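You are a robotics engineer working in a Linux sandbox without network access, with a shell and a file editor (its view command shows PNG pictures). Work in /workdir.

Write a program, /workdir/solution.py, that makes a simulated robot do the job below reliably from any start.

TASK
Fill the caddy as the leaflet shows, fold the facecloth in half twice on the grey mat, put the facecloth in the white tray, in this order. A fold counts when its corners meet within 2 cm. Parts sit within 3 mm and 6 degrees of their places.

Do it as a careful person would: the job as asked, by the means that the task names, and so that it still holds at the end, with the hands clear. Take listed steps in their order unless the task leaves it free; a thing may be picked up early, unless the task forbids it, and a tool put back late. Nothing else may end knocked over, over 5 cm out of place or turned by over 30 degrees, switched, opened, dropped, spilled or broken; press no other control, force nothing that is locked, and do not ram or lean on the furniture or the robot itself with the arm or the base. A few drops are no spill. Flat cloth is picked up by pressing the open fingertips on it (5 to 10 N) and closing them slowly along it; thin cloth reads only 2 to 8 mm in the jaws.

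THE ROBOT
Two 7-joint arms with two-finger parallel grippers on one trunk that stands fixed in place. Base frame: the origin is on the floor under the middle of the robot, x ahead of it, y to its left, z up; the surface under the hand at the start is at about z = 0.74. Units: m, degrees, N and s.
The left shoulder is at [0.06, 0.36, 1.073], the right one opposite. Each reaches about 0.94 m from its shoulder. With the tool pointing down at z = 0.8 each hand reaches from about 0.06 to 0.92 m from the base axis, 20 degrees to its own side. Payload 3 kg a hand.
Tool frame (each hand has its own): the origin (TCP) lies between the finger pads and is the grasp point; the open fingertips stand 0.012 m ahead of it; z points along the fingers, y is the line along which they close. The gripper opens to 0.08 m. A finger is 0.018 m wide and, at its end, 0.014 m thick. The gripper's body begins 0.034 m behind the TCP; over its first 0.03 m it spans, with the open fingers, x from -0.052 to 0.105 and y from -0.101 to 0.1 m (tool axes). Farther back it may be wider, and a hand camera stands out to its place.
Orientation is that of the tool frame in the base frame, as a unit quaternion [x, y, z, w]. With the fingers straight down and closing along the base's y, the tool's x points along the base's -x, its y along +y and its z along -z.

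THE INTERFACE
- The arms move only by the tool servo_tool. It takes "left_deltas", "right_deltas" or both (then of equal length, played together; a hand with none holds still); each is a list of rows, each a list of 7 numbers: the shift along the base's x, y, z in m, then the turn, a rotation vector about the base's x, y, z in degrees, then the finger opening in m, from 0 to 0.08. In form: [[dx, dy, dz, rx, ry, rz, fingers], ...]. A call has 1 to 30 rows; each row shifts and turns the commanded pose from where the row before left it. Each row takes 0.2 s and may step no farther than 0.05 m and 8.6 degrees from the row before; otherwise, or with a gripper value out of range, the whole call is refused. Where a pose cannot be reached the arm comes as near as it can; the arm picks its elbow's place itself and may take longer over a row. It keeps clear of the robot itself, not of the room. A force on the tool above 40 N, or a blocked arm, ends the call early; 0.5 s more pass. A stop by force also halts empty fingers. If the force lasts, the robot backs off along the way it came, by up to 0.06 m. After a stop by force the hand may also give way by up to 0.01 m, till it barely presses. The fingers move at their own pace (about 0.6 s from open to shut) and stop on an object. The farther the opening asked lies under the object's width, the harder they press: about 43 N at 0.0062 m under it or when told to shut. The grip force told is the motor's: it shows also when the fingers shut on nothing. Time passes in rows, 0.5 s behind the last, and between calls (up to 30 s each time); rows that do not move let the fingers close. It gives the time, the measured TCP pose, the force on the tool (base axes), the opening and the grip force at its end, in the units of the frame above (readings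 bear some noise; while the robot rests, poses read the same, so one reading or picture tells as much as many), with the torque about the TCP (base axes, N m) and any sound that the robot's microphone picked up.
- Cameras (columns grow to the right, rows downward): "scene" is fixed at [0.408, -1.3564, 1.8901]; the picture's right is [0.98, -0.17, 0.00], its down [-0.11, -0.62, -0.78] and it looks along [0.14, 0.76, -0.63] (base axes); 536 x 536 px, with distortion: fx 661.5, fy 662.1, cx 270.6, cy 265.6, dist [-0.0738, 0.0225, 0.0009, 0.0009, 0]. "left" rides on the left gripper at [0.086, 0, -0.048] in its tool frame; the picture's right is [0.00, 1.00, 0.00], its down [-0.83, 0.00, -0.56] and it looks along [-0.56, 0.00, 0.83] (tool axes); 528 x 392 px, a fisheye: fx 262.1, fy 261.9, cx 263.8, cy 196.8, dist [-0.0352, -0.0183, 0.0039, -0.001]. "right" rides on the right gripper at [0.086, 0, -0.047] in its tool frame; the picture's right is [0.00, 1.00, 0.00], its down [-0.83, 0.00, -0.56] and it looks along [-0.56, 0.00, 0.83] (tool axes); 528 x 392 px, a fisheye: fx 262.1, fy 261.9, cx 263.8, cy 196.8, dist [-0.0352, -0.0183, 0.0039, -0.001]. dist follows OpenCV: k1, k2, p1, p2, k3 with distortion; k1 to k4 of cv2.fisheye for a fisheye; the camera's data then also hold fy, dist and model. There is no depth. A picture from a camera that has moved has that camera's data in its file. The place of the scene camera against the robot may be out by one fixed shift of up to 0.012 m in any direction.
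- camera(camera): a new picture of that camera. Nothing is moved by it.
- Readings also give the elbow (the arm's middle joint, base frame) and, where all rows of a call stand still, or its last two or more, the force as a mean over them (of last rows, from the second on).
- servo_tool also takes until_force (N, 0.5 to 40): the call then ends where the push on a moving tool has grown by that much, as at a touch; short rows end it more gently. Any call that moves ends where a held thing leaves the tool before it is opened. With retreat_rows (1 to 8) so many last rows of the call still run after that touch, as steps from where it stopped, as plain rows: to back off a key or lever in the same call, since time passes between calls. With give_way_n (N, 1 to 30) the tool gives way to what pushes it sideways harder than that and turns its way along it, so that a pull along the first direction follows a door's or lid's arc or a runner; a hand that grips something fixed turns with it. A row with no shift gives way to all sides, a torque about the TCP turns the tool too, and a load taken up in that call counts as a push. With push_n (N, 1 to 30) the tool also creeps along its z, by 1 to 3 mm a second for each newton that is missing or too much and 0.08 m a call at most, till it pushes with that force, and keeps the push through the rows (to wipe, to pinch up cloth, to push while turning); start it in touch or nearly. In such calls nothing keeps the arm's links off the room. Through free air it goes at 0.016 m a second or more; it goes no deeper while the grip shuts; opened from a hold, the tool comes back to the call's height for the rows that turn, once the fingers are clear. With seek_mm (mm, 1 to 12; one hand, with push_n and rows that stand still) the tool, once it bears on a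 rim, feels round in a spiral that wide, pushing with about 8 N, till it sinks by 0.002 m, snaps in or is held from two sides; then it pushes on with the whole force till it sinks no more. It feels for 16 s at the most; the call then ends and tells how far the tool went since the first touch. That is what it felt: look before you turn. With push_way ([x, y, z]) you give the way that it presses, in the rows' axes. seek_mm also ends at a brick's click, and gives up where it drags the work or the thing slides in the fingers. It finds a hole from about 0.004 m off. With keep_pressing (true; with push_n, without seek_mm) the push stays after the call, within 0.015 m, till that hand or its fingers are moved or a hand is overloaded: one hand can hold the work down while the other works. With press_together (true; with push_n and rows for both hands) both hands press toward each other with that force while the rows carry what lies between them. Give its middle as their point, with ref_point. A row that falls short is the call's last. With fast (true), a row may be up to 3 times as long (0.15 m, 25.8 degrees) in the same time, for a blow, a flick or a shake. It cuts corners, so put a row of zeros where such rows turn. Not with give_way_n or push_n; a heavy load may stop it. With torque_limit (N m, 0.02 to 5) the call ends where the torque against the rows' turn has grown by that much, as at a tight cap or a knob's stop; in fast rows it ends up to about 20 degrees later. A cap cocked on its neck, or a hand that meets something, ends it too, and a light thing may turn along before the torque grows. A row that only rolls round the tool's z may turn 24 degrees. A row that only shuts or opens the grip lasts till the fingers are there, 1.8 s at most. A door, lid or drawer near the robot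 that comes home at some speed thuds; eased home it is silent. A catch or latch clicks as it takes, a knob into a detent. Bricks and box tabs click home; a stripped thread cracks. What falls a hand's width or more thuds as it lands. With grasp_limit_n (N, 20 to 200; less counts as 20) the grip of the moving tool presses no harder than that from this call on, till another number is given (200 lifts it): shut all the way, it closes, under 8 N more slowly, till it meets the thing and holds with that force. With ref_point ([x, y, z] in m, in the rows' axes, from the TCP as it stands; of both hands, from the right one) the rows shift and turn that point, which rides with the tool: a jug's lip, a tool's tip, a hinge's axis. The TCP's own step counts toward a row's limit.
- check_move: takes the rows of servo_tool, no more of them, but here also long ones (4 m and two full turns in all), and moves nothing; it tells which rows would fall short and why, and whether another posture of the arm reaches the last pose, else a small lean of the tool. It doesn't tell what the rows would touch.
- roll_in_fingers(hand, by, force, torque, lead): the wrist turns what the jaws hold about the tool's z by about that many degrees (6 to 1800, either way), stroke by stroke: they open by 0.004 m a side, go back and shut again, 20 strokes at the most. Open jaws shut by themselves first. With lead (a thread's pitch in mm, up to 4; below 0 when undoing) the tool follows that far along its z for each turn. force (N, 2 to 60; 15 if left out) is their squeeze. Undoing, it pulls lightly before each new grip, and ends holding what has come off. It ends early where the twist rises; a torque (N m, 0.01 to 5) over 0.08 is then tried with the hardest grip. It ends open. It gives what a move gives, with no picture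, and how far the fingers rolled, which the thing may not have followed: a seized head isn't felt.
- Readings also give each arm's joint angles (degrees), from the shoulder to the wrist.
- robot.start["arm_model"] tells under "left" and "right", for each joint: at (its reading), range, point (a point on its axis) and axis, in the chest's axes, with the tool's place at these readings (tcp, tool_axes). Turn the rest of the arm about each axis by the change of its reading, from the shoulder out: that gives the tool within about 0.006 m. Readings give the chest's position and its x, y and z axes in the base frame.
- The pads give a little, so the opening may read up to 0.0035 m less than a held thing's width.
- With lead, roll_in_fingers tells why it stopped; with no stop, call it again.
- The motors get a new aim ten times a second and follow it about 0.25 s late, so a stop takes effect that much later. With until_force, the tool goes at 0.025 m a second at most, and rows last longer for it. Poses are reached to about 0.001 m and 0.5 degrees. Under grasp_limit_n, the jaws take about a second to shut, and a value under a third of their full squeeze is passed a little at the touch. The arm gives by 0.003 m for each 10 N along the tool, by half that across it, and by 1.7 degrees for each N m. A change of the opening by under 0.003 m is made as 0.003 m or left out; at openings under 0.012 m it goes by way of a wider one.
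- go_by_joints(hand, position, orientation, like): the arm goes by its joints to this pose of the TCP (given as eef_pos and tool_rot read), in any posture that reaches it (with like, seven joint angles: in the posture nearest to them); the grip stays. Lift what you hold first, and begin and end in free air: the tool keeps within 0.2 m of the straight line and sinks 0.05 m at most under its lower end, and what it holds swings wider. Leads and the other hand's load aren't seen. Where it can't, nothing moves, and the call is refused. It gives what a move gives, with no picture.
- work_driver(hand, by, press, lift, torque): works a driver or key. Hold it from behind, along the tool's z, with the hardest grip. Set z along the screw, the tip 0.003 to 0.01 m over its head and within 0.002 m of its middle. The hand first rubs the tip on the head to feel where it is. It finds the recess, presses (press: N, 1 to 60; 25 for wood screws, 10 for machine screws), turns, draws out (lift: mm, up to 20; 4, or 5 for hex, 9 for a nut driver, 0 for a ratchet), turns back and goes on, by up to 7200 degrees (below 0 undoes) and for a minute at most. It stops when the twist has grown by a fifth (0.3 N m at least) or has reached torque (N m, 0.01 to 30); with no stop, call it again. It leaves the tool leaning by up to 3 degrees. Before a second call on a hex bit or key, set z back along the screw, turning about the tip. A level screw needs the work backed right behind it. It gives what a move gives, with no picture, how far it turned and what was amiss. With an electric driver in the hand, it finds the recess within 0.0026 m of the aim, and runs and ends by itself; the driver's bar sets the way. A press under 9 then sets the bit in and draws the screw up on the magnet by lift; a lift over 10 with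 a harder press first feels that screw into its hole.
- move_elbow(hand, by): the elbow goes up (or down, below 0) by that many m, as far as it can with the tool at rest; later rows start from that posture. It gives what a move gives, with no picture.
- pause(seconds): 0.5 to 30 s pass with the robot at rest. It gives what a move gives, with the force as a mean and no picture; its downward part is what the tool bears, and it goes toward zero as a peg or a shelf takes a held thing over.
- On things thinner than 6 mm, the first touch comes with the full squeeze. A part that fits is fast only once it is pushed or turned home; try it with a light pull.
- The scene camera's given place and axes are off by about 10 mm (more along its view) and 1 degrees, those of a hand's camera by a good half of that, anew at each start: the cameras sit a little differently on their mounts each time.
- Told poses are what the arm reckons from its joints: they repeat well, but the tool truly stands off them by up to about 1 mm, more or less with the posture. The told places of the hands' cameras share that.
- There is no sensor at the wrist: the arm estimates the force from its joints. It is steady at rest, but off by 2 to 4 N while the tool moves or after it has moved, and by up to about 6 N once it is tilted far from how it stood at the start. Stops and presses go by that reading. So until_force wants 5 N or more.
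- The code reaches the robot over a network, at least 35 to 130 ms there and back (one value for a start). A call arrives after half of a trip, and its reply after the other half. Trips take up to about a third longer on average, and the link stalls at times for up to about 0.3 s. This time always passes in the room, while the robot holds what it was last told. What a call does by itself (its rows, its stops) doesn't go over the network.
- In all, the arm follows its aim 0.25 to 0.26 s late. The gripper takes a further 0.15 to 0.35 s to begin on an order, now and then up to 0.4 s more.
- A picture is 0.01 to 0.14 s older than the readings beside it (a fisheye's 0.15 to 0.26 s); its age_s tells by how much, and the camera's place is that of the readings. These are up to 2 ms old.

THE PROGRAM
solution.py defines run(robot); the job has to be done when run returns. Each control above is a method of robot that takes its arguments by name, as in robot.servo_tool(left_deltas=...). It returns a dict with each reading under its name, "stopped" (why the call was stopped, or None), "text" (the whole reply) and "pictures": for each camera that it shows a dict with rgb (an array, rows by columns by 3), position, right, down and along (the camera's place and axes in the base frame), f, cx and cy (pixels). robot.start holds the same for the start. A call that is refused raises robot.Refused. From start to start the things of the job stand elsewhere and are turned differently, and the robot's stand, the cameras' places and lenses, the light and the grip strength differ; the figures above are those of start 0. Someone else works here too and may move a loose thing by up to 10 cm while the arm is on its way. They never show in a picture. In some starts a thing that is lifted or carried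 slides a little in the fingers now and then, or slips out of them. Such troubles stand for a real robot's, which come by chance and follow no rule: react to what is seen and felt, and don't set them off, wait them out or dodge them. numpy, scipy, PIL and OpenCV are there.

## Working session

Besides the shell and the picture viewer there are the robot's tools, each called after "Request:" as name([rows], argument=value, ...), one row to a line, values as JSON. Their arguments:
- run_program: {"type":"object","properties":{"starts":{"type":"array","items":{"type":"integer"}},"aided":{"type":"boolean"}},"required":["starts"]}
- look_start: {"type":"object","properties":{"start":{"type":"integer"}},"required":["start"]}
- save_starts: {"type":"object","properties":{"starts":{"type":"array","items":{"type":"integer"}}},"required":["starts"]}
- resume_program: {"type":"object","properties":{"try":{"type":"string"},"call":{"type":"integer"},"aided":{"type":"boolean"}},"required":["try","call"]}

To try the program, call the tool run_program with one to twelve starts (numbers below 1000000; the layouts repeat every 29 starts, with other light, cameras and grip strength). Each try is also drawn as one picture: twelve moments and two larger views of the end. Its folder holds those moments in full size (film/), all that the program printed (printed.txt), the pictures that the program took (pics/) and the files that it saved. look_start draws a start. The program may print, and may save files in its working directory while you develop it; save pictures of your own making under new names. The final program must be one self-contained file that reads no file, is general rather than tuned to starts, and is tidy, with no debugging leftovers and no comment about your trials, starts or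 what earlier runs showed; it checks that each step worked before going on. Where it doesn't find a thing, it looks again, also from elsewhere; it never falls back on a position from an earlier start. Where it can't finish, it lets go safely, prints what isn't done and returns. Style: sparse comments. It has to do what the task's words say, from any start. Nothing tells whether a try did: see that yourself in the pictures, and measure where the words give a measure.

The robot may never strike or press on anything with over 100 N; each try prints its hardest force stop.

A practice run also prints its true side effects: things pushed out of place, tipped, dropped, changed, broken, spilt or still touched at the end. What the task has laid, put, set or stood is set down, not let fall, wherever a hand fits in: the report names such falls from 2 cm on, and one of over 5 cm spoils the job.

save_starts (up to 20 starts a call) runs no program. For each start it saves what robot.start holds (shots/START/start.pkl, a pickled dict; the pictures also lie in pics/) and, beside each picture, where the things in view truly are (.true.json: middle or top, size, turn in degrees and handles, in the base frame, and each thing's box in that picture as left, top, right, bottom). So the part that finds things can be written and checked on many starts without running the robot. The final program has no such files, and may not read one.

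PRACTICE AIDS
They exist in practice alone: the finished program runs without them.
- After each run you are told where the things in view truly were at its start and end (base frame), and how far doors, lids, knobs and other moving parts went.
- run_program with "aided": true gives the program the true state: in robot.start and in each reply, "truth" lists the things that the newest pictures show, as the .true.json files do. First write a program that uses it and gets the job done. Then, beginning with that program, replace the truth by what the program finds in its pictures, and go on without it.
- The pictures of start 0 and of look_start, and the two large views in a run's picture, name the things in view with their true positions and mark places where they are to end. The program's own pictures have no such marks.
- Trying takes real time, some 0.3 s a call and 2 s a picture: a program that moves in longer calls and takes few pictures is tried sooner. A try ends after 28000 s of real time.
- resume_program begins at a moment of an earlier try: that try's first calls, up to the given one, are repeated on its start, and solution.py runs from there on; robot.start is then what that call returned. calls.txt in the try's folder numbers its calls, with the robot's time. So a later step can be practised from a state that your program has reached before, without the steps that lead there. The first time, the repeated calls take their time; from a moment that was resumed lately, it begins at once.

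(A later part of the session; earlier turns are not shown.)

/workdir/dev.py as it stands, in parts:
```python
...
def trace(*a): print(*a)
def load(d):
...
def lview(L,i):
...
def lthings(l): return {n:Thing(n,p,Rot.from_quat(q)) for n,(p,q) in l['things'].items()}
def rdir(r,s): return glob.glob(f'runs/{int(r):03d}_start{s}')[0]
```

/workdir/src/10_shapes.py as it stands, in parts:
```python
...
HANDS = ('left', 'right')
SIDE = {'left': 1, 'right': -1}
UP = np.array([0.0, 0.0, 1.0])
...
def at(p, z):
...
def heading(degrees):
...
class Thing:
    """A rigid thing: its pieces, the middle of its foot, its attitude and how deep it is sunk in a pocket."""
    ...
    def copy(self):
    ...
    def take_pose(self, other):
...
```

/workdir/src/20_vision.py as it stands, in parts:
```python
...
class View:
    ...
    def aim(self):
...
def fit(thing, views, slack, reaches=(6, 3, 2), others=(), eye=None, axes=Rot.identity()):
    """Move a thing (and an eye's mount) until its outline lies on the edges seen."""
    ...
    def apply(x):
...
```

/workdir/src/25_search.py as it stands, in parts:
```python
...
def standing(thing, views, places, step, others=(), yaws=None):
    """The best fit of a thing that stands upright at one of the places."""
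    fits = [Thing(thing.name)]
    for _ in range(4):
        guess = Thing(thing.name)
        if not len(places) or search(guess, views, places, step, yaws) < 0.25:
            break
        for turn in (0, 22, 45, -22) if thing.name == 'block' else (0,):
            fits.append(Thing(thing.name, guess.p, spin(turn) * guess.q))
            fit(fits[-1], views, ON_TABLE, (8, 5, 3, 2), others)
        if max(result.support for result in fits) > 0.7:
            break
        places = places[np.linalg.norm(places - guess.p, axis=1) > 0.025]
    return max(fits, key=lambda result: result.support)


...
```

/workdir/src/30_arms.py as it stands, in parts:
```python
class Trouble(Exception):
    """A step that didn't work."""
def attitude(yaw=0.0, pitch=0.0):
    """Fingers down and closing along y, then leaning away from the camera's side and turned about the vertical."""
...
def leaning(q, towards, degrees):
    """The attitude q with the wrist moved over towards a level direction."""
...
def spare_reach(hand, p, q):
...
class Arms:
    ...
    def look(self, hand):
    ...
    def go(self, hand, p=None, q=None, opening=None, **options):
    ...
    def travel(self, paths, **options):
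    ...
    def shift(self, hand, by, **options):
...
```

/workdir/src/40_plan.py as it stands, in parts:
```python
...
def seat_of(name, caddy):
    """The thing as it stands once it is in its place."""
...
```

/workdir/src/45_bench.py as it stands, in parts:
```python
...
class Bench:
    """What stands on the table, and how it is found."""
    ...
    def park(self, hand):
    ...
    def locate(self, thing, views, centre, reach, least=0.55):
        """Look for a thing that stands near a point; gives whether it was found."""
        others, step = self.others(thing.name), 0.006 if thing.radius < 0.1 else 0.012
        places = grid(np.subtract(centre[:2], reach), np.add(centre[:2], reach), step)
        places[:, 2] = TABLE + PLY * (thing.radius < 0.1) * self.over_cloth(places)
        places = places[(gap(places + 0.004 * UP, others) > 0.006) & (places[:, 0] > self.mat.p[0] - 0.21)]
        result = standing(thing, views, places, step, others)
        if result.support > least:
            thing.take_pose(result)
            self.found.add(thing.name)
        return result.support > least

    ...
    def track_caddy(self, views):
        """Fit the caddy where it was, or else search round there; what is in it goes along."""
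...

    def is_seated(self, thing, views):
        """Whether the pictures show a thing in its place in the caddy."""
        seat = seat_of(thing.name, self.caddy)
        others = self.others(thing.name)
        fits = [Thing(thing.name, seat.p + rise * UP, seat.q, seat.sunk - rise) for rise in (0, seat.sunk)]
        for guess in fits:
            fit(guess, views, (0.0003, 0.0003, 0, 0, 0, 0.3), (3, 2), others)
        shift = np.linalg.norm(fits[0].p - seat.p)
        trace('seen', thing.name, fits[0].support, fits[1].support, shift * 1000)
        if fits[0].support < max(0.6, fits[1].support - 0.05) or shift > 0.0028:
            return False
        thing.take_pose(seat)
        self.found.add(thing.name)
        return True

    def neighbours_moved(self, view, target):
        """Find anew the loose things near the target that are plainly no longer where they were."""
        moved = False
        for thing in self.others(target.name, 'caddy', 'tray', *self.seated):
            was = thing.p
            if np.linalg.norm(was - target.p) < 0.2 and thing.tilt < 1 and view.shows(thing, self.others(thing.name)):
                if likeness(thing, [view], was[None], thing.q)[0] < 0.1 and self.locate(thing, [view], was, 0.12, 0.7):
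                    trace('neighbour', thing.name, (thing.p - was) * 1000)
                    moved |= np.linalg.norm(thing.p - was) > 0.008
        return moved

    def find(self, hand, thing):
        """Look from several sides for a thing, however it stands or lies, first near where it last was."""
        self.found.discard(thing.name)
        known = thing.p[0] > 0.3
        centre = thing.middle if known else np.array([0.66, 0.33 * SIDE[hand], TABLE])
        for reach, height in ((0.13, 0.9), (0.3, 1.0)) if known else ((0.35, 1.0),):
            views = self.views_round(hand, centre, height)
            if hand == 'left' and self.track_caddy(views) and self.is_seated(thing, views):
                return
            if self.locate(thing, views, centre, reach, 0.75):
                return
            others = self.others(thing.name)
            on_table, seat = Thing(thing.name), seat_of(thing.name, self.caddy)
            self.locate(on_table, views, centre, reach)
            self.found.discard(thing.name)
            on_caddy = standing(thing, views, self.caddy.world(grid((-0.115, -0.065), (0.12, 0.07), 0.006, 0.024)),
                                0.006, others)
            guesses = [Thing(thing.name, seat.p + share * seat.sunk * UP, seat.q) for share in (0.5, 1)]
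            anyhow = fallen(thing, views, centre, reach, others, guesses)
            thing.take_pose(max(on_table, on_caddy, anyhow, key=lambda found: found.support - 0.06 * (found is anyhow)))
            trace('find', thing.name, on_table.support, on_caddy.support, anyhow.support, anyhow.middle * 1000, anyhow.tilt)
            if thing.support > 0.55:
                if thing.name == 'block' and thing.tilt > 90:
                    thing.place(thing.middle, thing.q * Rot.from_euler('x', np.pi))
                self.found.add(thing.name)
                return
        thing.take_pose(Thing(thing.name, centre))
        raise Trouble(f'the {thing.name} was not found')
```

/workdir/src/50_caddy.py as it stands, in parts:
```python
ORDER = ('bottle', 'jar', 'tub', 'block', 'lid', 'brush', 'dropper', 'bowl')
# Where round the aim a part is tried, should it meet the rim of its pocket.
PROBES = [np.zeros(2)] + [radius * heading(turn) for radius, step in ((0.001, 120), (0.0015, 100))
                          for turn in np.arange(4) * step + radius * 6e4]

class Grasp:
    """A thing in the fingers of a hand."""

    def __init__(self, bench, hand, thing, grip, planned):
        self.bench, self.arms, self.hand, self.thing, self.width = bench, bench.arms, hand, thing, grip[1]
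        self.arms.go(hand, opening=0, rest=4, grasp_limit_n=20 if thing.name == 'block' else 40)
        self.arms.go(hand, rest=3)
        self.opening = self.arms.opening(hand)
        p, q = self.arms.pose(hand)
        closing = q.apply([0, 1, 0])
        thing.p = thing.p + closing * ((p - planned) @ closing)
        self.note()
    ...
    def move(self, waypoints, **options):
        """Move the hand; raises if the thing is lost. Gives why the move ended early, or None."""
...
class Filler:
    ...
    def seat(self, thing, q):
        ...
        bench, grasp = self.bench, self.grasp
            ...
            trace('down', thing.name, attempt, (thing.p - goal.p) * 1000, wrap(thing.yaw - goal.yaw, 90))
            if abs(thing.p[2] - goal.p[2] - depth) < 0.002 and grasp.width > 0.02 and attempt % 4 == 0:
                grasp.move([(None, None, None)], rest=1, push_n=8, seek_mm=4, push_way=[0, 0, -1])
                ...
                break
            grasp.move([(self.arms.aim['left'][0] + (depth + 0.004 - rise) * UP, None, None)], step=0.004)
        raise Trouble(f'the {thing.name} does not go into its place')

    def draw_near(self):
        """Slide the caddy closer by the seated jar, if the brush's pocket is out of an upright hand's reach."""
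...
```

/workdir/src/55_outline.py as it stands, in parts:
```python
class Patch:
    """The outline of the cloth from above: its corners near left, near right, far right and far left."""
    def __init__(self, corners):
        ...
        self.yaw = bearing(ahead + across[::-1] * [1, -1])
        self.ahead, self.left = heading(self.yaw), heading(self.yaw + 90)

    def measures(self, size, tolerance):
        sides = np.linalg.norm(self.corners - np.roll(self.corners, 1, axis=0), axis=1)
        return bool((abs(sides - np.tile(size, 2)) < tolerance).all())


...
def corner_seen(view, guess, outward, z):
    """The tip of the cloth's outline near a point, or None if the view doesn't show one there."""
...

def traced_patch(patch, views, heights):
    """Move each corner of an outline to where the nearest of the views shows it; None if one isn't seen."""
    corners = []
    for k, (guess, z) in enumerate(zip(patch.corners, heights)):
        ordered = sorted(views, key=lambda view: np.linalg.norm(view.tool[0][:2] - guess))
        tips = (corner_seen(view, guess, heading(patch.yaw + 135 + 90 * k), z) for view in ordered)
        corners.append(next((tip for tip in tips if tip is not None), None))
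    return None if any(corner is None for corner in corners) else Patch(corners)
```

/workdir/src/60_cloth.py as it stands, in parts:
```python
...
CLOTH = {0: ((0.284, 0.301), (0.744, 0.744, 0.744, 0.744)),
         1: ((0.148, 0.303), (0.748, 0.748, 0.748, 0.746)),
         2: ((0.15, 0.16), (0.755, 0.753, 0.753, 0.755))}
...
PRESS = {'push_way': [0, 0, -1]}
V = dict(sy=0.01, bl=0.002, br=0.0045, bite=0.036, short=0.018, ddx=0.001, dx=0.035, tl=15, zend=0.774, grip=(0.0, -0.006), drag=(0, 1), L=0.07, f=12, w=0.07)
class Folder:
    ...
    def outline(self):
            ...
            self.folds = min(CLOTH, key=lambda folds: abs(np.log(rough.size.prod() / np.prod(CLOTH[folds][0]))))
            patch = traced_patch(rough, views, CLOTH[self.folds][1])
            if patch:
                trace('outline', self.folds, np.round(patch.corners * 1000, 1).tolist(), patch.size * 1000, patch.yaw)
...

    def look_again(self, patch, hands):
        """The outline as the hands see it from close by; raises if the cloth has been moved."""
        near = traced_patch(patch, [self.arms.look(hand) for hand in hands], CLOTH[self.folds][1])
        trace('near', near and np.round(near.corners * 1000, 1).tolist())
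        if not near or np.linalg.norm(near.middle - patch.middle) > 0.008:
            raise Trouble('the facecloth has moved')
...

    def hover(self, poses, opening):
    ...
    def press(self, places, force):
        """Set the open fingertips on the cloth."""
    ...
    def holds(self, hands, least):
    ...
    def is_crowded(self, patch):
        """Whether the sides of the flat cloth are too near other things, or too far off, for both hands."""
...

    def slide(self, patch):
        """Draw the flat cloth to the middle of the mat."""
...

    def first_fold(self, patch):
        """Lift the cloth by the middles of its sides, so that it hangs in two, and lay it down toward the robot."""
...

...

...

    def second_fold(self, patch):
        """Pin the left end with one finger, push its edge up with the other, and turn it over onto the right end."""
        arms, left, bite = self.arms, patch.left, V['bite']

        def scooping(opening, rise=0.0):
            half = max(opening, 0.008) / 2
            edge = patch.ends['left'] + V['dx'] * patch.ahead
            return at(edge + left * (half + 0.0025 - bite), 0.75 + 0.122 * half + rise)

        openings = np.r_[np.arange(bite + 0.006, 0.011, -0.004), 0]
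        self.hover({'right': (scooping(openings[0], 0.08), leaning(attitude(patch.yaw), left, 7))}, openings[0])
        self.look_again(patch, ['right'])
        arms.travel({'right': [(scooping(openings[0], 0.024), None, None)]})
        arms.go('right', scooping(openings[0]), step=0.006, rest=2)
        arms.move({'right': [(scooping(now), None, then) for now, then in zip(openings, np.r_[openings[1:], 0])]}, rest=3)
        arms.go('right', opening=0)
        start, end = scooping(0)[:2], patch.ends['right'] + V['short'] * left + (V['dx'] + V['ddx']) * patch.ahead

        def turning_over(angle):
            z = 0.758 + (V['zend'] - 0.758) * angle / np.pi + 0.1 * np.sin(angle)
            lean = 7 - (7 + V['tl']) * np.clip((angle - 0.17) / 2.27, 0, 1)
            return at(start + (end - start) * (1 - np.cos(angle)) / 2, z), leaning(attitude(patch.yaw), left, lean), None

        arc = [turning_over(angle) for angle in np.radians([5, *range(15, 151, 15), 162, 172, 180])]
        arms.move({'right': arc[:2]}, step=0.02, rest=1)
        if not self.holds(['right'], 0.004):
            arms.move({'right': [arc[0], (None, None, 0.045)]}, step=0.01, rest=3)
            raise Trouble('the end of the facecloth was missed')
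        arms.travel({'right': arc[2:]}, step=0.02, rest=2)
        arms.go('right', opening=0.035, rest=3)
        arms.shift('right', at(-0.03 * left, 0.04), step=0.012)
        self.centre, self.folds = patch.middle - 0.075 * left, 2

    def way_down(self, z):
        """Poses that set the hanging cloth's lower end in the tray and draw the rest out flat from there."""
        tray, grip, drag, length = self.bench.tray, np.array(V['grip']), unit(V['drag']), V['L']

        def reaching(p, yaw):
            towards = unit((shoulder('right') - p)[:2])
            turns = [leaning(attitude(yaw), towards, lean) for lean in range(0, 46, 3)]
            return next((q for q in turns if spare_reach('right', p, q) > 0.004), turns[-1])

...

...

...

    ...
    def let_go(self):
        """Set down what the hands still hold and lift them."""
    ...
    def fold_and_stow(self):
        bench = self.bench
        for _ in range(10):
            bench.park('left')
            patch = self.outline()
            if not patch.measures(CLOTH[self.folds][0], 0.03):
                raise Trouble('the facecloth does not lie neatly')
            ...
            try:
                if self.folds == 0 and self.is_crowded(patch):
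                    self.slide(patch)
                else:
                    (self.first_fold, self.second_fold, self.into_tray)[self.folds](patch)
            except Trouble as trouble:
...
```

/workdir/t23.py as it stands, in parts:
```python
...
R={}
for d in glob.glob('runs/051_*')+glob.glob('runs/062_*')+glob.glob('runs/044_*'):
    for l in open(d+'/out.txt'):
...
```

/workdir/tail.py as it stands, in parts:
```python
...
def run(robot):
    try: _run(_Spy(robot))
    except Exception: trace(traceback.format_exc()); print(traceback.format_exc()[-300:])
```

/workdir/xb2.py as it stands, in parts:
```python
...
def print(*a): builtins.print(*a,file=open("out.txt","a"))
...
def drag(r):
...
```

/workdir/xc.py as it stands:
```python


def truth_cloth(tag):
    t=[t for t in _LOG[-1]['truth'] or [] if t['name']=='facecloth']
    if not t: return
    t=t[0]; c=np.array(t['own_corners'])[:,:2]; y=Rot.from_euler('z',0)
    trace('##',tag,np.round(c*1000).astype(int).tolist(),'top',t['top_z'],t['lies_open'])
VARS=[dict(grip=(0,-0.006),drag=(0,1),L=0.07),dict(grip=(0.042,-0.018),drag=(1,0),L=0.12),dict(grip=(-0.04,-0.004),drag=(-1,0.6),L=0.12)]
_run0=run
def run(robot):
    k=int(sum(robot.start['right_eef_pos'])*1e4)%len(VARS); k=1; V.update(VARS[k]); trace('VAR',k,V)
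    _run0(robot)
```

```bash
cd /workdir && python3 - <<'E'
s=open('src/45_bench.py').read()
a=s.index('    def is_seated'); b=s.index('    def neighbours_moved')
s=s[:a]+'''    def is_seated(self, thing, views):
        """Whether the pictures show a thing upright and all the way down in its place in the caddy."""
        seat, others = seat_of(thing.name, self.caddy), self.others(thing.name)
        fits = [Thing(thing.name, seat.p + rise * UP, seat.q, seat.sunk - rise) for rise in (0, seat.sunk)]
        for guess in fits:
            fit(guess, views, (0.002, 0.002, 0.003, 4, 6, 3), (4, 3, 2), others, axes=seat.q)
        seen = max(fits, key=lambda guess: guess.support + 0.05 * (guess is fits[0]))
        off = np.linalg.norm(seen.middle - seat.middle)
        trace('seen', thing.name, seen.support, fits[1].support, off * 1000, seen.tilt)
        if seen.support < 0.55 or off > 0.003 or seen.tilt > (10 if thing.name == 'brush' else 4.5):
            return False
        thing.take_pose(seat)
        self.found.add(thing.name)
        return True

'''+s[b:]
s=s.replace("(places[:, 0] > self.mat.p[0] - 0.21)]","(places[:, 0] > self.mat.p[0] - 0.185)]")
s=s.replace("if hand == 'left' and self.track_caddy(views) and self.is_seated(thing, views):","if hand == 'left' and self.track_caddy(views) and thing.sunk and self.is_seated(thing, views):")
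open('src/45_bench.py','w').write(s)
s=open('src/25_search.py').read()
s=s.replace("    for _ in range(4):\n        guess = Thing(thing.name)","    for _ in range(6):\n        guess = Thing(thing.name)")
open('src/25_search.py','w').write(s)
E
cat > t24.py <<'E'
from t5 import *
print({n:round(min(w[n].p[0]-w['mat'].p[0] for w in map(world,range(29)) if n in w),3) for n in ORDER})
def mk(l,cad=None):
    b=Bench(None)
    for n,t in lthings(l).items(): b.things[n].take_pose(t); b.found.add(n)
    return b
for s in (0,13):
    L=load(rdir(62,s)); b=mk(L[5]); print(b.locate(b.things['lid'],[lview(L,i) for i in range(5)],(0.7,-0.33),(0.22,0.38)),b.things['lid'].p)
out={}
import dev
for d in sorted(glob.glob('runs/051_*')+glob.glob('runs/062_*')):
    L=load(d)
    for i,l in enumerate(L):
        if l['tag']!='put_in': continue
        n=l['thing']; v=lview(L,i); b=mk(l); b.seated=[k for k in ORDER[:ORDER.index(n)]]
        for k in b.seated+[n]: b.things[k].take_pose(seat_of(k,b.caddy))
        b.track_caddy([v]); rec=[]; dev.trace=lambda *a: rec.extend(a)
        ok=b.is_seated(b.things[n],[v])
        out.setdefault(n,[]).append('%.2f o%.1f t%.1f%s'%(rec[2],rec[4],rec[5],'' if ok else ' NO '+d[5:]))
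for k,v in out.items(): print(k,' | '.join(v))
E
python3 t24.py
```

```text
{'bottle': np.float64(-0.138), 'jar': np.float64(-0.173), 'tub': np.float64(-0.138), 'block': np.float64(-0.17), 'lid': np.float64(-0.166), 'brush': np.float64(-0.141), 'dropper': np.float64(-0.153), 'bowl': np.float64(-0.18)}
True [ 0.53 -0.31  0.74]
True [ 0.55 -0.33  0.74]
bottle 0.96 o1.1 t0.1 | 0.99 o1.1 t0.6 | 0.96 o0.8 t0.5 | 0.98 o0.8 t0.3 | 0.98 o1.1 t0.4 | 0.98 o0.6 t0.4 | 0.96 o0.5 t0.3 | 0.99 o1.2 t0.6 | 0.96 o1.1 t0.4 | 0.94 o1.3 t0.4 | 0.97 o0.7 t0.1 | 0.98 o1.0 t0.4
jar 0.90 o1.1 t0.8 | 0.90 o0.9 t0.5 | 0.89 o1.5 t1.1 | 0.86 o1.7 t0.4 | 0.86 o1.2 t0.3 | 0.80 o0.5 t0.2 | 0.86 o1.9 t0.8 | 0.87 o1.2 t0.6 | 0.91 o1.2 t0.5 | 0.77 o0.4 t0.3 | 0.94 o1.3 t0.6
tub 0.96 o0.9 t0.3 | 0.90 o1.3 t0.2 | 0.95 o0.4 t0.2 | 0.92 o0.9 t0.2 | 0.93 o0.4 t0.2 | 0.93 o0.7 t0.1 | 0.90 o0.4 t0.1 | 0.86 o0.6 t0.1 | 0.91 o0.7 t0.3 | 0.91 o0.3 t0.3 | 0.87 o0.3 t0.0 | 0.79 o0.8 t0.2
block 1.00 o2.2 t0.3 | 0.96 o1.1 t0.6 | 1.00 o1.7 t0.5 | 0.94 o1.0 t0.1 | 0.97 o2.2 t0.4 | 1.00 o1.7 t0.9 | 0.99 o0.6 t0.2 | 0.97 o1.6 t0.6 | 1.00 o1.4 t0.3 | 0.99 o1.2 t0.8 | 1.00 o1.1 t0.8 | 1.00 o1.0 t0.7
lid 0.94 o0.6 t0.3 | 0.92 o0.7 t0.2 | 0.94 o0.9 t0.3 | 0.92 o0.9 t0.7 | 0.85 o0.8 t0.1 | 0.93 o0.4 t0.4 | 0.93 o0.8 t0.3 | 0.95 o0.5 t0.3 | 1.00 o0.4 t0.3 | 0.45 o3.1 t2.4 NO 062_start24 | 0.88 o0.9 t0.5 | 0.93 o0.8 t0.5
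brush 1.00 o1.1 t0.6 | 1.00 o1.1 t0.6 | 0.88 o3.2 t0.7 NO 051_start6 | 0.98 o1.5 t0.3 | 0.98 o1.2 t0.2 | 0.93 o0.8 t2.9 | 1.00 o0.8 t0.2 | 0.76 o2.2 t7.1 | 1.00 o1.2 t0.1
dropper 0.95 o1.0 t0.3 | 0.94 o0.6 t0.3 | 0.93 o0.8 t0.7 | 0.90 o0.5 t0.1 | 0.95 o0.3 t0.2 | 0.97 o1.1 t0.5 | 0.95 o0.7 t0.1 | 0.97 o0.2 t0.3 | 0.97 o0.6 t0.3 | 0.98 o0.9 t0.3
bowl 0.90 o1.0 t0.7 | 0.82 o0.6 t0.8 | 0.91 o1.9 t1.6 | 0.90 o1.9 t2.2 | 0.88 o3.2 t2.5 NO 051_start9 | 0.89 o1.2 t3.3 | 0.94 o2.9 t2.0 | 0.89 o3.1 t2.5 NO 062_start20 | 0.81 o1.0 t1.0 | 0.84 o3.4 t6.4 NO 062_start4
```

```bash
cd /workdir && for s in 0 4 20 27; do grep -E 'press|pinch|holds' runs/062_start$s/out.txt | cut -c1-210; done; grep -E 'press|pinch|holds' runs/061_start4/out.txt | cut -c1-210; grep -A2 -B2 'def pinch' xb2.py | head -5; sed -n '/^def pinch/,/^def /p' xb2.py | cut -c1-220
```

```text
356.2   call 180 press l [0.6765, 0.0485, 0.7557] F[-1.8, 2.3, 8.3] op0.0551 g0.1 r [0.7084, -0.2153, 0.7566] F[-3.8, -0.6, 7.9] op0.0551 g0.0 
365.8   call 181 pinch l [0.6775, 0.0481, 0.7557] F[-1.9, -0.4, 9.1] op0.0043 g42.8 r [0.7085, -0.2152, 0.7564] F[-2.5, -0.1, 9.2] op0.0061 g10.0 
367.1 holds [0.0043, 0.0061]
354.9   call 187 press l [0.7193, 0.0481, 0.756] F[-1.3, -0.1, 8.2] op0.0548 g0.1 r [0.7411, -0.2149, 0.7561] F[-1.6, -1.4, 9.0] op0.055 g0.1 
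363.4   call 188 pinch l [0.7199, 0.0475, 0.7563] F[1.1, -1.8, 8.8] op0.006 g5.6 r [0.7409, -0.2144, 0.7561] F[-1.3, -0.9, 9.1] op0.0067 g8.5 
364.6 holds [0.006, 0.0067]
332.6   call 170 press l [0.774, 0.1547, 0.7563] F[-2.8, -1.3, 8.3] op0.0555 g0.1 r [0.7634, -0.1075, 0.7559] F[-1.6, -2.4, 8.5] op0.0547 g0.4 
340.8   call 171 pinch l [0.7748, 0.1546, 0.756] F[-2.7, -0.3, 9.1] op0.0059 g7.8 r [0.7633, -0.1072, 0.7558] F[-1.8, -1.5, 9.2] op0.0061 g11.0 
342.0 holds [0.0059, 0.0061]
320.1   call 171 press l [0.6884, 0.1729, 0.7561] F[-2.9, 0.8, 9.5] op0.055 g0.0 r [0.702, -0.0907, 0.7566] F[0.6, 0.5, 8.4] op0.055 g0.2 
328.5   call 172 pinch l [0.6892, 0.1725, 0.7561] F[0.6, -0.3, 8.9] op0.0043 g34.8 r [0.7026, -0.0902, 0.7561] F[-2.6, -2.7, 9.9] op0.0065 g9.3 
329.7 holds [0.0043, 0.0065]
71.1   call 33 pinch l [0.7247, 0.0456, 0.7563] F[-0.9, -0.7, 8.6] op0.055 g0.0 r [0.7432, -0.2171, 0.7567] F[-0.8, 0.8, 6.5] op0.055 g0.1 
79.6   call 34 pinch l [0.7253, 0.0451, 0.7562] F[-2.3, -2.1, 9.2] op0.0063 g7.4 r [0.7444, -0.2167, 0.7562] F[0.6, 1.2, 9.0] op0.0063 g6.9 
83.8 holds [0.0047, 0.0045]
111.6 holds [0.0025]
    r.move({h:[(at(P[h],0.86),Q[h],w),(at(P[h],z+0.02),None,None)] for h in P})
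    r.move({h:[(at(P[h],z),None,None)] for h in P},step=0.01)
def pinch(r,P,Q,w,shift,f=9,n=8,z=0.766):
    touch(r,P,Q,w,z)
    r.move({h:[(None,None,w)]*6 for h in P},push_n=f,push_way=[0,0,-1])
def pinch(r,P,Q,w,shift,f=9,n=8,z=0.766):
    touch(r,P,Q,w,z)
    r.move({h:[(None,None,w)]*6 for h in P},push_n=f,push_way=[0,0,-1])
    r.move({h:[(None,None,w)]+[(r.cmd[h][0]+at(shift[h],0)*max(i-1,0)/n,None,w*max(0,1-i/n)) for i in range(1,n+2)]+[(None,None,0)]*3 for h in P},push_n=f,push_way=[0,0,-1])
    r.move({h:[(None,None,0)] for h in P})
def top(r,tag,y=None):
```

```bash
cd /workdir && python3 - <<'E'
s=open('src/50_caddy.py').read()
a=s.index('PROBES = '); b=s.index('\n\n\nclass Grasp')
s=s[:a]+'''PROBES = [np.zeros(2), *0.001 * heading([60, 180, 300]).T, *0.0015 * heading([0, 90, 180, 270]).T]'''+s[b:]
a=s.index('            if abs(thing.p[2] - goal.p[2] - depth) < 0.002'); b=s.index('            grasp.move([(self.arms.aim[\'left\'][0] + (depth')
s=s[:a]+'''            if 0.002 < thing.p[2] - goal.p[2] < depth + 0.002 and grasp.width > 0.02 and attempt % 4 == 0:
                grasp.move([(None, None, None)], rest=1, push_n=8, seek_mm=4, push_way=[0, 0, -1])
                trace('seek', thing.name, (thing.p - goal.p) * 1000)
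            rise = thing.p[2] - goal.p[2]
            if rise < 0.002:
                if thing.name == 'jar':
                    self.draw_near()
                grasp.let_go()
                return
            if rise > depth + 0.003 or (attempt and rise < depth - 0.003):
                break
'''+s[b:]
open('src/50_caddy.py','w').write(s)

s=open('src/55_outline.py').read()
a=s.index('def traced_patch')
s=s[:a]+'''def traced_patch(patch, views, heights):
    """The outline with each corner where the nearest of the views shows it, and how many corners were seen."""
    corners, count = patch.corners.copy(), 0
    for k, (guess, z) in enumerate(zip(patch.corners, heights)):
        for view in sorted(views, key=lambda view: np.linalg.norm(view.tool[0][:2] - guess)):
            tip = corner_seen(view, guess, heading(patch.yaw + 135 + 90 * k), z)
            if tip is not None:
                corners[k], count = tip, count + 1
                break
    return Patch(corners), count
'''
s=s.replace('''        self.ahead, self.left = heading(self.yaw), heading(self.yaw + 90)

    def measures(self, size, tolerance):
        sides = np.linalg.norm(self.corners - np.roll(self.corners, 1, axis=0), axis=1)
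        return bool((abs(sides - np.tile(size, 2)) < tolerance).all())
''','''        self.ahead, self.left = heading(self.yaw), heading(self.yaw + 90)
        self.sides = np.linalg.norm(self.corners - np.roll(self.corners, 1, axis=0), axis=1)
''')
open('src/55_outline.py','w').write(s)

s=open('src/60_cloth.py').read()
s=s.replace('''            patch = traced_patch(rough, views, CLOTH[self.folds][1])
            if patch:''','''            patch, count = traced_patch(rough, views, CLOTH[self.folds][1])
            if count == 4:''')
s=s.replace('''        near = traced_patch(patch, [self.arms.look(hand) for hand in hands], CLOTH[self.folds][1])
        trace('near', near and np.round(near.corners * 1000, 1).tolist())
        if not near or np.linalg.norm(near.middle - patch.middle) > 0.008:''','''        near, count = traced_patch(patch, [self.arms.look(hand) for hand in hands], CLOTH[self.folds][1])
        trace('near', count, np.round((near.corners - patch.corners) * 1000, 1).tolist())
        if not count or np.linalg.norm(near.corners - patch.corners, axis=1).sum() > 0.009 * count:''')
a=s.index('    def slide'); b=s.index('    def first_fold')
s=s[:a]+'''    def drag(self, hand, start, end, yaw, turn, opening):
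        """Press the fingertips on the flat cloth and draw it along."""
        self.hover({hand: (at(start, 0.85), attitude(yaw))}, opening)
        self.press({hand: at(start, 0.766)}, 8)
        self.arms.go(hand, at(end, self.arms.aim[hand][0][2]), attitude(yaw + turn), step=0.005, push_n=8, **PRESS)
        self.arms.shift(hand, 0.07 * UP, step=0.015)

    def arrange(self, patch):
        """Give the flat cloth room, or draw a ruck out of one of its sides; gives whether there was any need."""
        if self.is_crowded(patch):
            self.centre = self.bench.mat.p[:2] + (0, -0.005)
            self.drag('right', patch.middle, self.centre, patch.yaw, -patch.yaw, 0.07)
            return True
        for hand, corner, side in zip(HANDS, patch.corners, patch.sides[::2]):
            missing = CLOTH[0][0][0] - side
            if missing > 0.005:
                start = corner + 0.045 * patch.ahead - 0.025 * SIDE[hand] * patch.left
                self.bench.park('right' if hand == 'left' else 'left')
                self.drag(hand, start, start - (missing + 0.004) * patch.ahead, patch.yaw + 90 * SIDE[hand], 0, 0.02)
                return True
        return False

'''+s[b:]
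a=s.index('    def second_fold'); b=s.index('    def way_down')
s=s[:a]+'''    def second_fold(self, patch):
        """Pin the left end with one finger, push its edge up with the other, and turn it over onto the right end."""
        arms, left, bite = self.arms, patch.left, V['bite']
        edge = patch.ends['left'] + V['dx'] * patch.ahead
        end = patch.ends['right'] + V['short'] * left + (V['dx'] + V['ddx']) * patch.ahead
        openings = np.r_[np.arange(bite + 0.006, 0.011, -0.004), 0]

        def scooping(opening, rise=0.0):
            half = max(opening, 0.008) / 2
            return at(edge + left * (half + 0.0025 - bite), 0.75 + 0.122 * half + rise)

        def turning_over(angle, pitch):
            start = scooping(0)[:2]
            z = 0.758 + (V['zend'] - 0.758) * angle / np.pi + 0.1 * np.sin(angle)
            lean = 7 - (7 + V['tl']) * np.clip((angle - 0.17) / 2.27, 0, 1)
            q = leaning(attitude(patch.yaw, pitch), left, lean)
            return at(start + (end - start) * (1 - np.cos(angle)) / 2, z), q, None

        def spare(hand, pitch):
            first, last = turning_over(0, pitch), turning_over(np.pi, pitch)
            return min(spare_reach(hand, scooping(openings[0]), first[1]), spare_reach(hand, *last[:2]), 0.006)

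        hand, pitch = max(((hand, pitch) for pitch in range(0, 16, 3) for hand in HANDS[::-1]), key=lambda way: spare(*way))
        trace('scoop', hand, pitch, spare(hand, pitch))
        arc = [turning_over(angle, pitch) for angle in np.radians([5, *range(15, 151, 15), 162, 172, 180])]
        if hand == 'left':
            self.bench.park('right')
        self.hover({hand: (scooping(openings[0], 0.08), arc[0][1])}, openings[0])
        self.look_again(patch, [hand])
        arms.travel({hand: [(scooping(openings[0], 0.024), None, None)]})
        arms.go(hand, scooping(openings[0]), step=0.006, rest=2)
        arms.move({hand: [(scooping(now), None, then) for now, then in zip(openings, np.r_[openings[1:], 0])]}, rest=3)
        arms.go(hand, opening=0)
        arms.move({hand: arc[:2]}, step=0.02, rest=1)
        if not self.holds([hand], 0.004):
            arms.move({hand: [arc[0], (None, None, 0.045)]}, step=0.01, rest=3)
            raise Trouble('the end of the facecloth was missed')
        arms.travel({hand: arc[2:]}, step=0.02, rest=2)
        arms.go(hand, opening=0.035, rest=3)
        arms.shift(hand, at(-0.03 * left, 0.04), step=0.012)
        self.centre, self.folds = patch.middle - 0.075 * left, 2

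'''+s[b:]
s=s.replace('''            if not patch.measures(CLOTH[self.folds][0], 0.03):''','''            if abs(patch.sides - np.tile(CLOTH[self.folds][0], 2)).max() > 0.03:''')
s=s.replace('''                if self.folds == 0 and self.is_crowded(patch):
                    self.slide(patch)
                else:
''','''                if self.folds or attempt > 4 or not self.arrange(patch):
''').replace("        for _ in range(10):\n            bench.park('left')","        for attempt in range(12):\n            bench.park('left')")
open('src/60_cloth.py','w').write(s)
E
python3 -c "
from dev import *
print(attitude(0,10).apply(UP), leaning(attitude(),heading(180),10).apply(UP))"
./mk.sh xc.py; sed -i "s/print(traceback.format_exc()\[-300:\])/print(traceback.format_exc()[-90:])/" tail.py; ./mk.sh xc.py; grep -n 'hover\|park' runs/062_start0/out.txt | head -3; sed -n '186,190p' runs/062_start0/calls.txt
```

```text
[ 0.17  0.   -0.98] [ 0.17 -0.   -0.98]
186 377.9 s servo_tool
187 379.5 s servo_tool
188 383.4 s servo_tool
189 387.4 s servo_tool
190 387.6 s camera
```

Request:
run_program(starts=[13,24,49,33,2,17], aided=true)

```text
start 13: the program ran to its end; ended at 454 s after 229 calls; force stops 0; side effects: none; picture: runs/063_start13/film.png
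truly, at the start (base frame, m): manicure caddy middle [0.823, 0.269, 0.752], turned -90.0 degrees; hand mist bottle middle [0.559, 0.397, 0.783], turned 90.0 degrees; cotton pad jar middle [0.659, 0.272, 0.765], turned 93.0 degrees; buffer block middle [0.598, 0.265, 0.782], turned -128.0 degrees; hand balm tub middle [0.663, 0.484, 0.766], turned -68.0 degrees; finger bowl middle [0.628, 0.37, 0.757], turned 26.0 degrees; cuticle oil dropper middle [0.721, 0.142, 0.775], turned 175.0 degrees; scrubbing brush middle [0.595, 0.159, 0.752], turned -133.0 degrees; wooden jar lid middle [0.546, -0.328, 0.753], turned 177.0 degrees; facecloth middle [0.715, -0.109, 0.744], its own corners [[0.559, 0.037, 0.743], [0.584, -0.257, 0.766], [0.859, -0.252, 0.743], [0.842, 0.048, 0.744]], 100% lying open; grey mat top [0.695, -0.06, 0.74], turned -90.0 degrees; tray top [0.712, -0.355, 0.744], turned -100.0 degrees; white tray middle [0.712, -0.355, 0.755], turned -100.0 degrees
truly, at the end (base frame, m): manicure caddy middle [0.824, 0.267, 0.752], turned -91.0 degrees; hand mist bottle middle [0.858, 0.351, 0.794], turned 81.0 degrees; cotton pad jar middle [0.855, 0.288, 0.777], turned 4.0 degrees; buffer block middle [0.856, 0.227, 0.79], turned -91.0 degrees; hand balm tub middle [0.855, 0.179, 0.778], turned -97.0 degrees; finger bowl middle [0.791, 0.343, 0.772], turned -14.0 degrees; cuticle oil dropper middle [0.788, 0.278, 0.787], turned -170.0 degrees; scrubbing brush middle [0.789, 0.206, 0.77], turned -91.0 degrees; wooden jar lid middle [0.854, 0.288, 0.808], turned -135.0 degrees; facecloth middle [0.711, -0.346, 0.76], its own corners [[0.765, -0.428, 0.753], [0.765, -0.396, 0.747], [0.776, -0.402, 0.751], [0.765, -0.44, 0.747]], 27% lying open; grey mat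 top [0.695, -0.06, 0.74], turned -90.0 degrees; tray top [0.712, -0.355, 0.744], turned -100.0 degrees; white tray middle [0.712, -0.355, 0.755], turned -100.0 degrees

start 24: the program ran to its end; ended at 391 s after 207 calls; force stops 0; side effects: none; picture: runs/063_start24/film.png
truly, at the start (base frame, m): manicure caddy middle [0.789, 0.262, 0.752], turned -85.0 degrees; hand mist bottle middle [0.596, 0.359, 0.783], turned -112.0 degrees; cotton pad jar middle [0.663, 0.27, 0.765], turned -13.0 degrees; buffer block middle [0.675, 0.187, 0.782], turned -11.0 degrees; hand balm tub middle [0.564, 0.215, 0.766], turned -46.0 degrees; finger bowl middle [0.746, 0.45, 0.757], turned -36.0 degrees; cuticle oil dropper middle [0.542, 0.35, 0.775], turned -130.0 degrees; scrubbing brush middle [0.635, 0.107, 0.752], turned 130.0 degrees; wooden jar lid middle [0.54, -0.427, 0.753], turned -79.0 degrees; facecloth middle [0.716, -0.131, 0.743], its own corners [[0.558, 0.013, 0.743], [0.581, -0.287, 0.743], [0.864, -0.271, 0.743], [0.841, 0.029, 0.744]], 100% lying open; grey mat top [0.695, -0.11, 0.74], turned -90.0 degrees; tray top [0.709, -0.396, 0.744], turned -90.0 degrees; white tray middle [0.709, -0.396, 0.755], turned -90.0 degrees
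truly, at the end (base frame, m): manicure caddy middle [0.789, 0.262, 0.752], turned -85.0 degrees; hand mist bottle middle [0.813, 0.349, 0.794], turned -114.0 degrees; cotton pad jar middle [0.818, 0.287, 0.777], turned -25.0 degrees; buffer block middle [0.825, 0.225, 0.79], turned -85.0 degrees; hand balm tub middle [0.83, 0.177, 0.778], turned -39.0 degrees; finger bowl middle [0.749, 0.333, 0.772], turned -37.0 degrees; cuticle oil dropper middle [0.752, 0.269, 0.787], turned -123.0 degrees; scrubbing brush middle [0.761, 0.197, 0.77], turned 95.0 degrees; wooden jar lid middle [0.818, 0.287, 0.808], turned -2.0 degrees; facecloth middle [0.707, -0.392, 0.76], its own corners [[0.777, -0.455, 0.757], [0.758, -0.4, 0.747], [0.778, -0.426, 0.748], [0.777, -0.467, 0.747]], 26% lying open; grey mat top [0.695, -0.11, 0.74], turned -90.0 degrees; tray top [0.709, -0.396, 0.744], turned -90.0 degrees; white tray middle [0.709, -0.396, 0.755], turned -90.0 degrees
the facecloth does not lie neatly')
<run_path>.Trouble: the facecloth does not lie neatly

start 49: the program ran to its end; ended at 657 s after 345 calls; force stops 0; side effects: mc towel on the floor; picture: runs/063_start49/film.png
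truly, at the start (base frame, m): manicure caddy middle [0.846, 0.371, 0.752], turned 89.0 degrees; hand mist bottle middle [0.745, 0.457, 0.783], turned -81.0 degrees; cotton pad jar middle [0.789, 0.578, 0.765], turned 2.0 degrees; buffer block middle [0.651, 0.233, 0.782], turned -4.0 degrees; hand balm tub middle [0.715, 0.239, 0.766], turned -69.0 degrees; finger bowl middle [0.62, 0.525, 0.757], turned 3.0 degrees; cuticle oil dropper middle [0.676, 0.429, 0.775], turned 143.0 degrees; scrubbing brush middle [0.673, 0.369, 0.752], turned 167.0 degrees; wooden jar lid middle [0.614, -0.297, 0.753], turned -117.0 degrees; facecloth middle [0.769, 0.021, 0.743], its own corners [[0.63, 0.184, 0.743], [0.615, -0.117, 0.743], [0.898, -0.136, 0.743], [0.913, 0.164, 0.744]], 100% lying open; grey mat top [0.745, 0.04, 0.74], turned -90.0 degrees; tray top [0.787, -0.31, 0.744], turned -93.0 degrees; white tray middle [0.787, -0.31, 0.755], turned -93.0 degrees
truly, at the end (base frame, m): manicure caddy middle [0.807, 0.371, 0.752], turned 87.0 degrees; hand mist bottle middle [0.771, 0.288, 0.794], turned -95.0 degrees; cotton pad jar middle [0.777, 0.351, 0.777], turned 29.0 degrees; buffer block middle [0.778, 0.412, 0.79], turned 87.0 degrees; hand balm tub middle [0.781, 0.46, 0.778], turned -100.0 degrees; finger bowl middle [0.837, 0.294, 0.772], turned -52.0 degrees; cuticle oil dropper middle [0.842, 0.359, 0.787], turned 132.0 degrees; scrubbing brush middle [0.845, 0.43, 0.77], turned 87.0 degrees; wooden jar lid middle [0.777, 0.351, 0.808], turned -81.0 degrees; facecloth middle [0.574, -0.085, 0.011], its own corners [[0.451, -0.156, 0.005], [0.623, 0.069, 0.004], [0.564, -0.167, 0.027], [0.521, -0.197, 0.003]], 44% lying open; grey mat top [0.745,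 0.04, 0.74], turned -90.0 degrees; tray top [0.787, -0.31, 0.744], turned -93.0 degrees; white tray middle [0.787, -0.31, 0.755], turned -93.0 degrees
se Trouble('the facecloth was not found')
<run_path>.Trouble: the facecloth was not found

start 33: the program ran to its end; ended at 437 s after 213 calls; force stops 0; side effects: mc towel is still touched; picture: runs/063_start33/film.png
truly, at the start (base frame, m): manicure caddy middle [0.838, 0.264, 0.752], turned -82.0 degrees; hand mist bottle middle [0.747, 0.463, 0.783], turned -152.0 degrees; cotton pad jar middle [0.683, 0.312, 0.765], turned -131.0 degrees; buffer block middle [0.675, 0.214, 0.782], turned -89.0 degrees; hand balm tub middle [0.672, 0.156, 0.766], turned -79.0 degrees; finger bowl middle [0.633, 0.425, 0.757], turned -60.0 degrees; cuticle oil dropper middle [0.595, 0.354, 0.775], turned -76.0 degrees; scrubbing brush middle [0.604, 0.239, 0.752], turned 94.0 degrees; wooden jar lid middle [0.675, -0.409, 0.753], turned -178.0 degrees; facecloth middle [0.73, -0.085, 0.743], its own corners [[0.572, 0.06, 0.743], [0.594, -0.24, 0.743], [0.878, -0.225, 0.743], [0.856, 0.075, 0.744]], 100% lying open; grey mat top [0.745, -0.06, 0.74], turned -90.0 degrees; tray top [0.892, -0.377, 0.744], turned -60.0 degrees
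truly, at the end (base frame, m): manicure caddy middle [0.833, 0.258, 0.752], turned -84.0 degrees; hand mist bottle middle [0.856, 0.346, 0.794], turned -163.0 degrees; cotton pad jar middle [0.86, 0.283, 0.777], turned -28.0 degrees; buffer block middle [0.869, 0.222, 0.79], turned -84.0 degrees; hand balm tub middle [0.874, 0.174, 0.778], turned -152.0 degrees; finger bowl middle [0.792, 0.329, 0.772], turned -102.0 degrees; cuticle oil dropper middle [0.796, 0.264, 0.787], turned -75.0 degrees; scrubbing brush middle [0.805, 0.193, 0.77], turned 96.0 degrees; wooden jar lid middle [0.86, 0.282, 0.808], turned -119.0 degrees; facecloth middle [-0.064, -0.03, 0.759], its own corners [[0.001, -0.077, 0.749], [-0.015, -0.049, 0.745], [0.005, -0.051, 0.743], [0.008, -0.09, 0.743]], 24% lying open; grey mat top [0.745, -0.06, 0.74], turned -90.0 degrees; tray top [0.892, -0.377, 0.744], turned -60.0 degrees; white tray middle [0.892, -0.377, 0.755], turned -60.0 degrees
se Trouble('the facecloth was not found')
<run_path>.Trouble: the facecloth was not found

start 2: the program ran to its end; ended at 428 s after 208 calls; force stops 0; side effects: none; picture: runs/063_start2/film.png
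truly, at the start (base frame, m): manicure caddy middle [0.775, 0.412, 0.752], turned 62.0 degrees; hand mist bottle middle [0.627, 0.426, 0.783], turned 10.0 degrees; cotton pad jar middle [0.586, 0.359, 0.765], turned -5.0 degrees; buffer block middle [0.601, 0.509, 0.782], turned 55.0 degrees; hand balm tub middle [0.724, 0.191, 0.766], turned -52.0 degrees; finger bowl middle [0.562, 0.438, 0.757], turned -94.0 degrees; cuticle oil dropper middle [0.627, 0.201, 0.775], turned 122.0 degrees; scrubbing brush middle [0.555, 0.226, 0.752], turned -67.0 degrees; wooden jar lid middle [0.563, -0.333, 0.753], turned -173.0 degrees; facecloth middle [0.698, -0.026, 0.743], its own corners [[0.56, 0.138, 0.743], [0.544, -0.163, 0.743], [0.827, -0.184, 0.743], [0.843, 0.117, 0.744]], 100% lying open; grey mat top [0.695, -0.01, 0.74], turned -90.0 degrees; tray top [0.72, -0.344, 0.744], turned -88.0 degrees; white tray middle [0.72, -0.344, 0.755], turned -88.0 degrees
truly, at the end (base frame, m): manicure caddy middle [0.773, 0.411, 0.752], turned 62.0 degrees; hand mist bottle middle [0.706, 0.351, 0.794], turned 6.0 degrees; cotton pad jar middle [0.737, 0.406, 0.777], turned 46.0 degrees; buffer block middle [0.763, 0.461, 0.79], turned 63.0 degrees; hand balm tub middle [0.787, 0.504, 0.778], turned -16.0 degrees; finger bowl middle [0.769, 0.329, 0.772], turned -167.0 degrees; cuticle oil dropper middle [0.801, 0.385, 0.787], turned 111.0 degrees; scrubbing brush middle [0.833, 0.45, 0.77], turned -117.0 degrees; wooden jar lid middle [0.738, 0.406, 0.808], turned -101.0 degrees; facecloth middle [0.716, -0.336, 0.759], its own corners [[0.784, -0.409, 0.753], [0.769, -0.372, 0.746], [0.787, -0.376, 0.747], [0.784, -0.419, 0.747]], 26% lying open; grey mat top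 [0.695, -0.01, 0.74], turned -90.0 degrees; tray top [0.721, -0.343, 0.744], turned -88.0 degrees; white tray middle [0.721, -0.343, 0.755], turned -88.0 degrees

start 17: the program ran to its end; ended at 451 s after 211 calls; force stops 0; side effects: mc towel on the floor; picture: runs/063_start17/film.png
truly, at the start (base frame, m): manicure caddy middle [0.835, 0.34, 0.752], turned -87.0 degrees; hand mist bottle middle [0.665, 0.371, 0.783], turned -71.0 degrees; cotton pad jar middle [0.675, 0.274, 0.765], turned -107.0 degrees; buffer block middle [0.804, 0.542, 0.782], turned 50.0 degrees; hand balm tub middle [0.689, 0.184, 0.766], turned -1.0 degrees; finger bowl middle [0.66, 0.518, 0.757], turned 9.0 degrees; cuticle oil dropper middle [0.766, 0.18, 0.775], turned -162.0 degrees; scrubbing brush middle [0.608, 0.403, 0.752], turned 86.0 degrees; wooden jar lid middle [0.663, -0.336, 0.753], turned -51.0 degrees; facecloth middle [0.773, -0.036, 0.743], its own corners [[0.626, 0.12, 0.743], [0.626, -0.181, 0.743], [0.91, -0.187, 0.743], [0.91, 0.114, 0.744]], 100% lying open; grey mat top [0.745, -0.01, 0.74], turned -90.0 degrees; tray top [0.857, -0.311, 0.744], turned -95.0 degrees; white tray middle [0.857, -0.311, 0.755], turned -95.0 degrees
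truly, at the end (base frame, m): manicure caddy middle [0.825, 0.344, 0.752], turned -88.0 degrees; hand mist bottle middle [0.855, 0.43, 0.794], turned -74.0 degrees; cotton pad jar middle [0.855, 0.367, 0.777], turned -36.0 degrees; buffer block middle [0.859, 0.305, 0.79], turned 2.0 degrees; hand balm tub middle [0.86, 0.257, 0.778], turned 8.0 degrees; finger bowl middle [0.789, 0.417, 0.772], turned -38.0 degrees; cuticle oil dropper middle [0.789, 0.353, 0.787], turned -145.0 degrees; scrubbing brush middle [0.793, 0.281, 0.77], turned 92.0 degrees; wooden jar lid middle [0.854, 0.367, 0.808], turned 10.0 degrees; facecloth middle [0.514, -0.159, 0.011], its own corners [[0.383, -0.157, 0.003], [0.61, -0.032, 0.003], [0.478, -0.222, 0.019], [0.417, -0.286, 0.009]], 46% lying open; grey mat top [0.745, -0.01, 0.74], turned -90.0 degrees; tray top [0.857, -0.311, 0.744], turned -95.0 degrees; white tray middle [0.857, -0.311, 0.755], turned -95.0 degrees
se Trouble('the facecloth was not found')
<run_path>.Trouble: the facecloth was not found
```

```bash
cd /workdir; python3 sc.py 63 | cut -c1-420; python3 sm.py 63 | cut -c1-150 | head -40
```

```text
063:2 V1 op5.9,7.3 |1 L2,-4 R11,-3 op7.6 |2 c0(3,-30) c2(11,-4) c3(6,-40) MAX 40 top 777 op16.8 [(2,0),(2,0)] |2 c0(15,-37) c2(18,-4) c3(15,-47) MAX 49 top 779
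063:13 V1 op6.2,6.7 |1 L4,-3 R14,-4 op7.0 |2 c0(2,-30) c2(14,-4) c3(7,-39) MAX 40 top 778 op15.7 [(-10,0),(-10,0)] |2 c0(0,-32) c2(11,-6) c3(0,-44) MAX 44 top 781
063:17 V1 op6.2,6.6 |1 L6,-5 R10,-3 op7.5 |2 c0(1,-33) c2(11,-3) c3(3,-43) MAX 43 top 777 op18.5 !!<run_path>.Trouble: the facecloth was not found
063:24 V1 op5.5,6.0 |1 L3,-4 R14,-3 op7.3 |2 c0(7,-21) c2(14,-4) c3(7,-33) MAX 34 top 778 op17.2 [(0,0),(0,0)] |2 c0(19,-55) c2(20,-26) c3(19,-67) MAX 70 top 784 !!<run_path>.Trouble: the facecloth does not lie neatly
063:33 V1 op6.8,6.5 |1 L3,-4 R13,-4 op6.5 |2 c0(7,-21) c2(14,-3) c3(8,-34) MAX 35 top 778 op19.4 [(0,0),(0,0)] !!<run_path>.Trouble: the facecloth was not found
063:49 V1 op6.2,6.8 |1 L2,-4 R12,-4 op7.1 |2 c0(7,-24) c2(11,-4) c3(6,-33) MAX 34 top 775 op18.3 !!<run_path>.Trouble: the facecloth was not found
start2: bott:d jar:d tub:d bloc:d lid:d brus:ds drop:d bowl:d
start13: bott:d jar:d tub:d bloc:d lid:d brus:ds drop:d bowl:ds
start17: bott:d jar:d tub:d bloc:d lid:d brus:ds drop:d bowl:ds
    426.5 TROUBLE the arm fell short
    <run_path>.Trouble: the facecloth was not found
start24: bott:d jar:d tub:d bloc:d lid:d brus:ds drop:d bowl:d
    <run_path>.Trouble: the facecloth does not lie neatly
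start33: bott:d jar:d tub:ds bloc:d lid:d brus:ds drop:d bowl:d
    409.5 TROUBLE the arm fell short
    <run_path>.Trouble: the facecloth was not found
start49: bott:d jar:d tub:d bloc:d lid:ddddddddd brus:dsdddddddds drop:ddd bowl:d
    97.5 pull 0.034 0.046 [-40. 0. 0.]
    233.5 TROUBLE the lid does not go into its place
    298.5 TROUBLE the brush slipped out
    308.6 find brush 0.0 0.842 0.908 [851. 429.3 773.1] 8.072
    308.6 stand_up brush [851. 429.3 773.1] 8.072 0 (0.026, 0.066, 90, -0.004) 0.0 0.013 -0.005 0.037 [615.7 330. 740. ] [ 0.2 0. -1. ] [-0.2 0.2 -0.9
    406.1 TROUBLE the brush does not go into its place
    632.6 TROUBLE the arm fell short
    <run_path>.Trouble: the facecloth was not found
```

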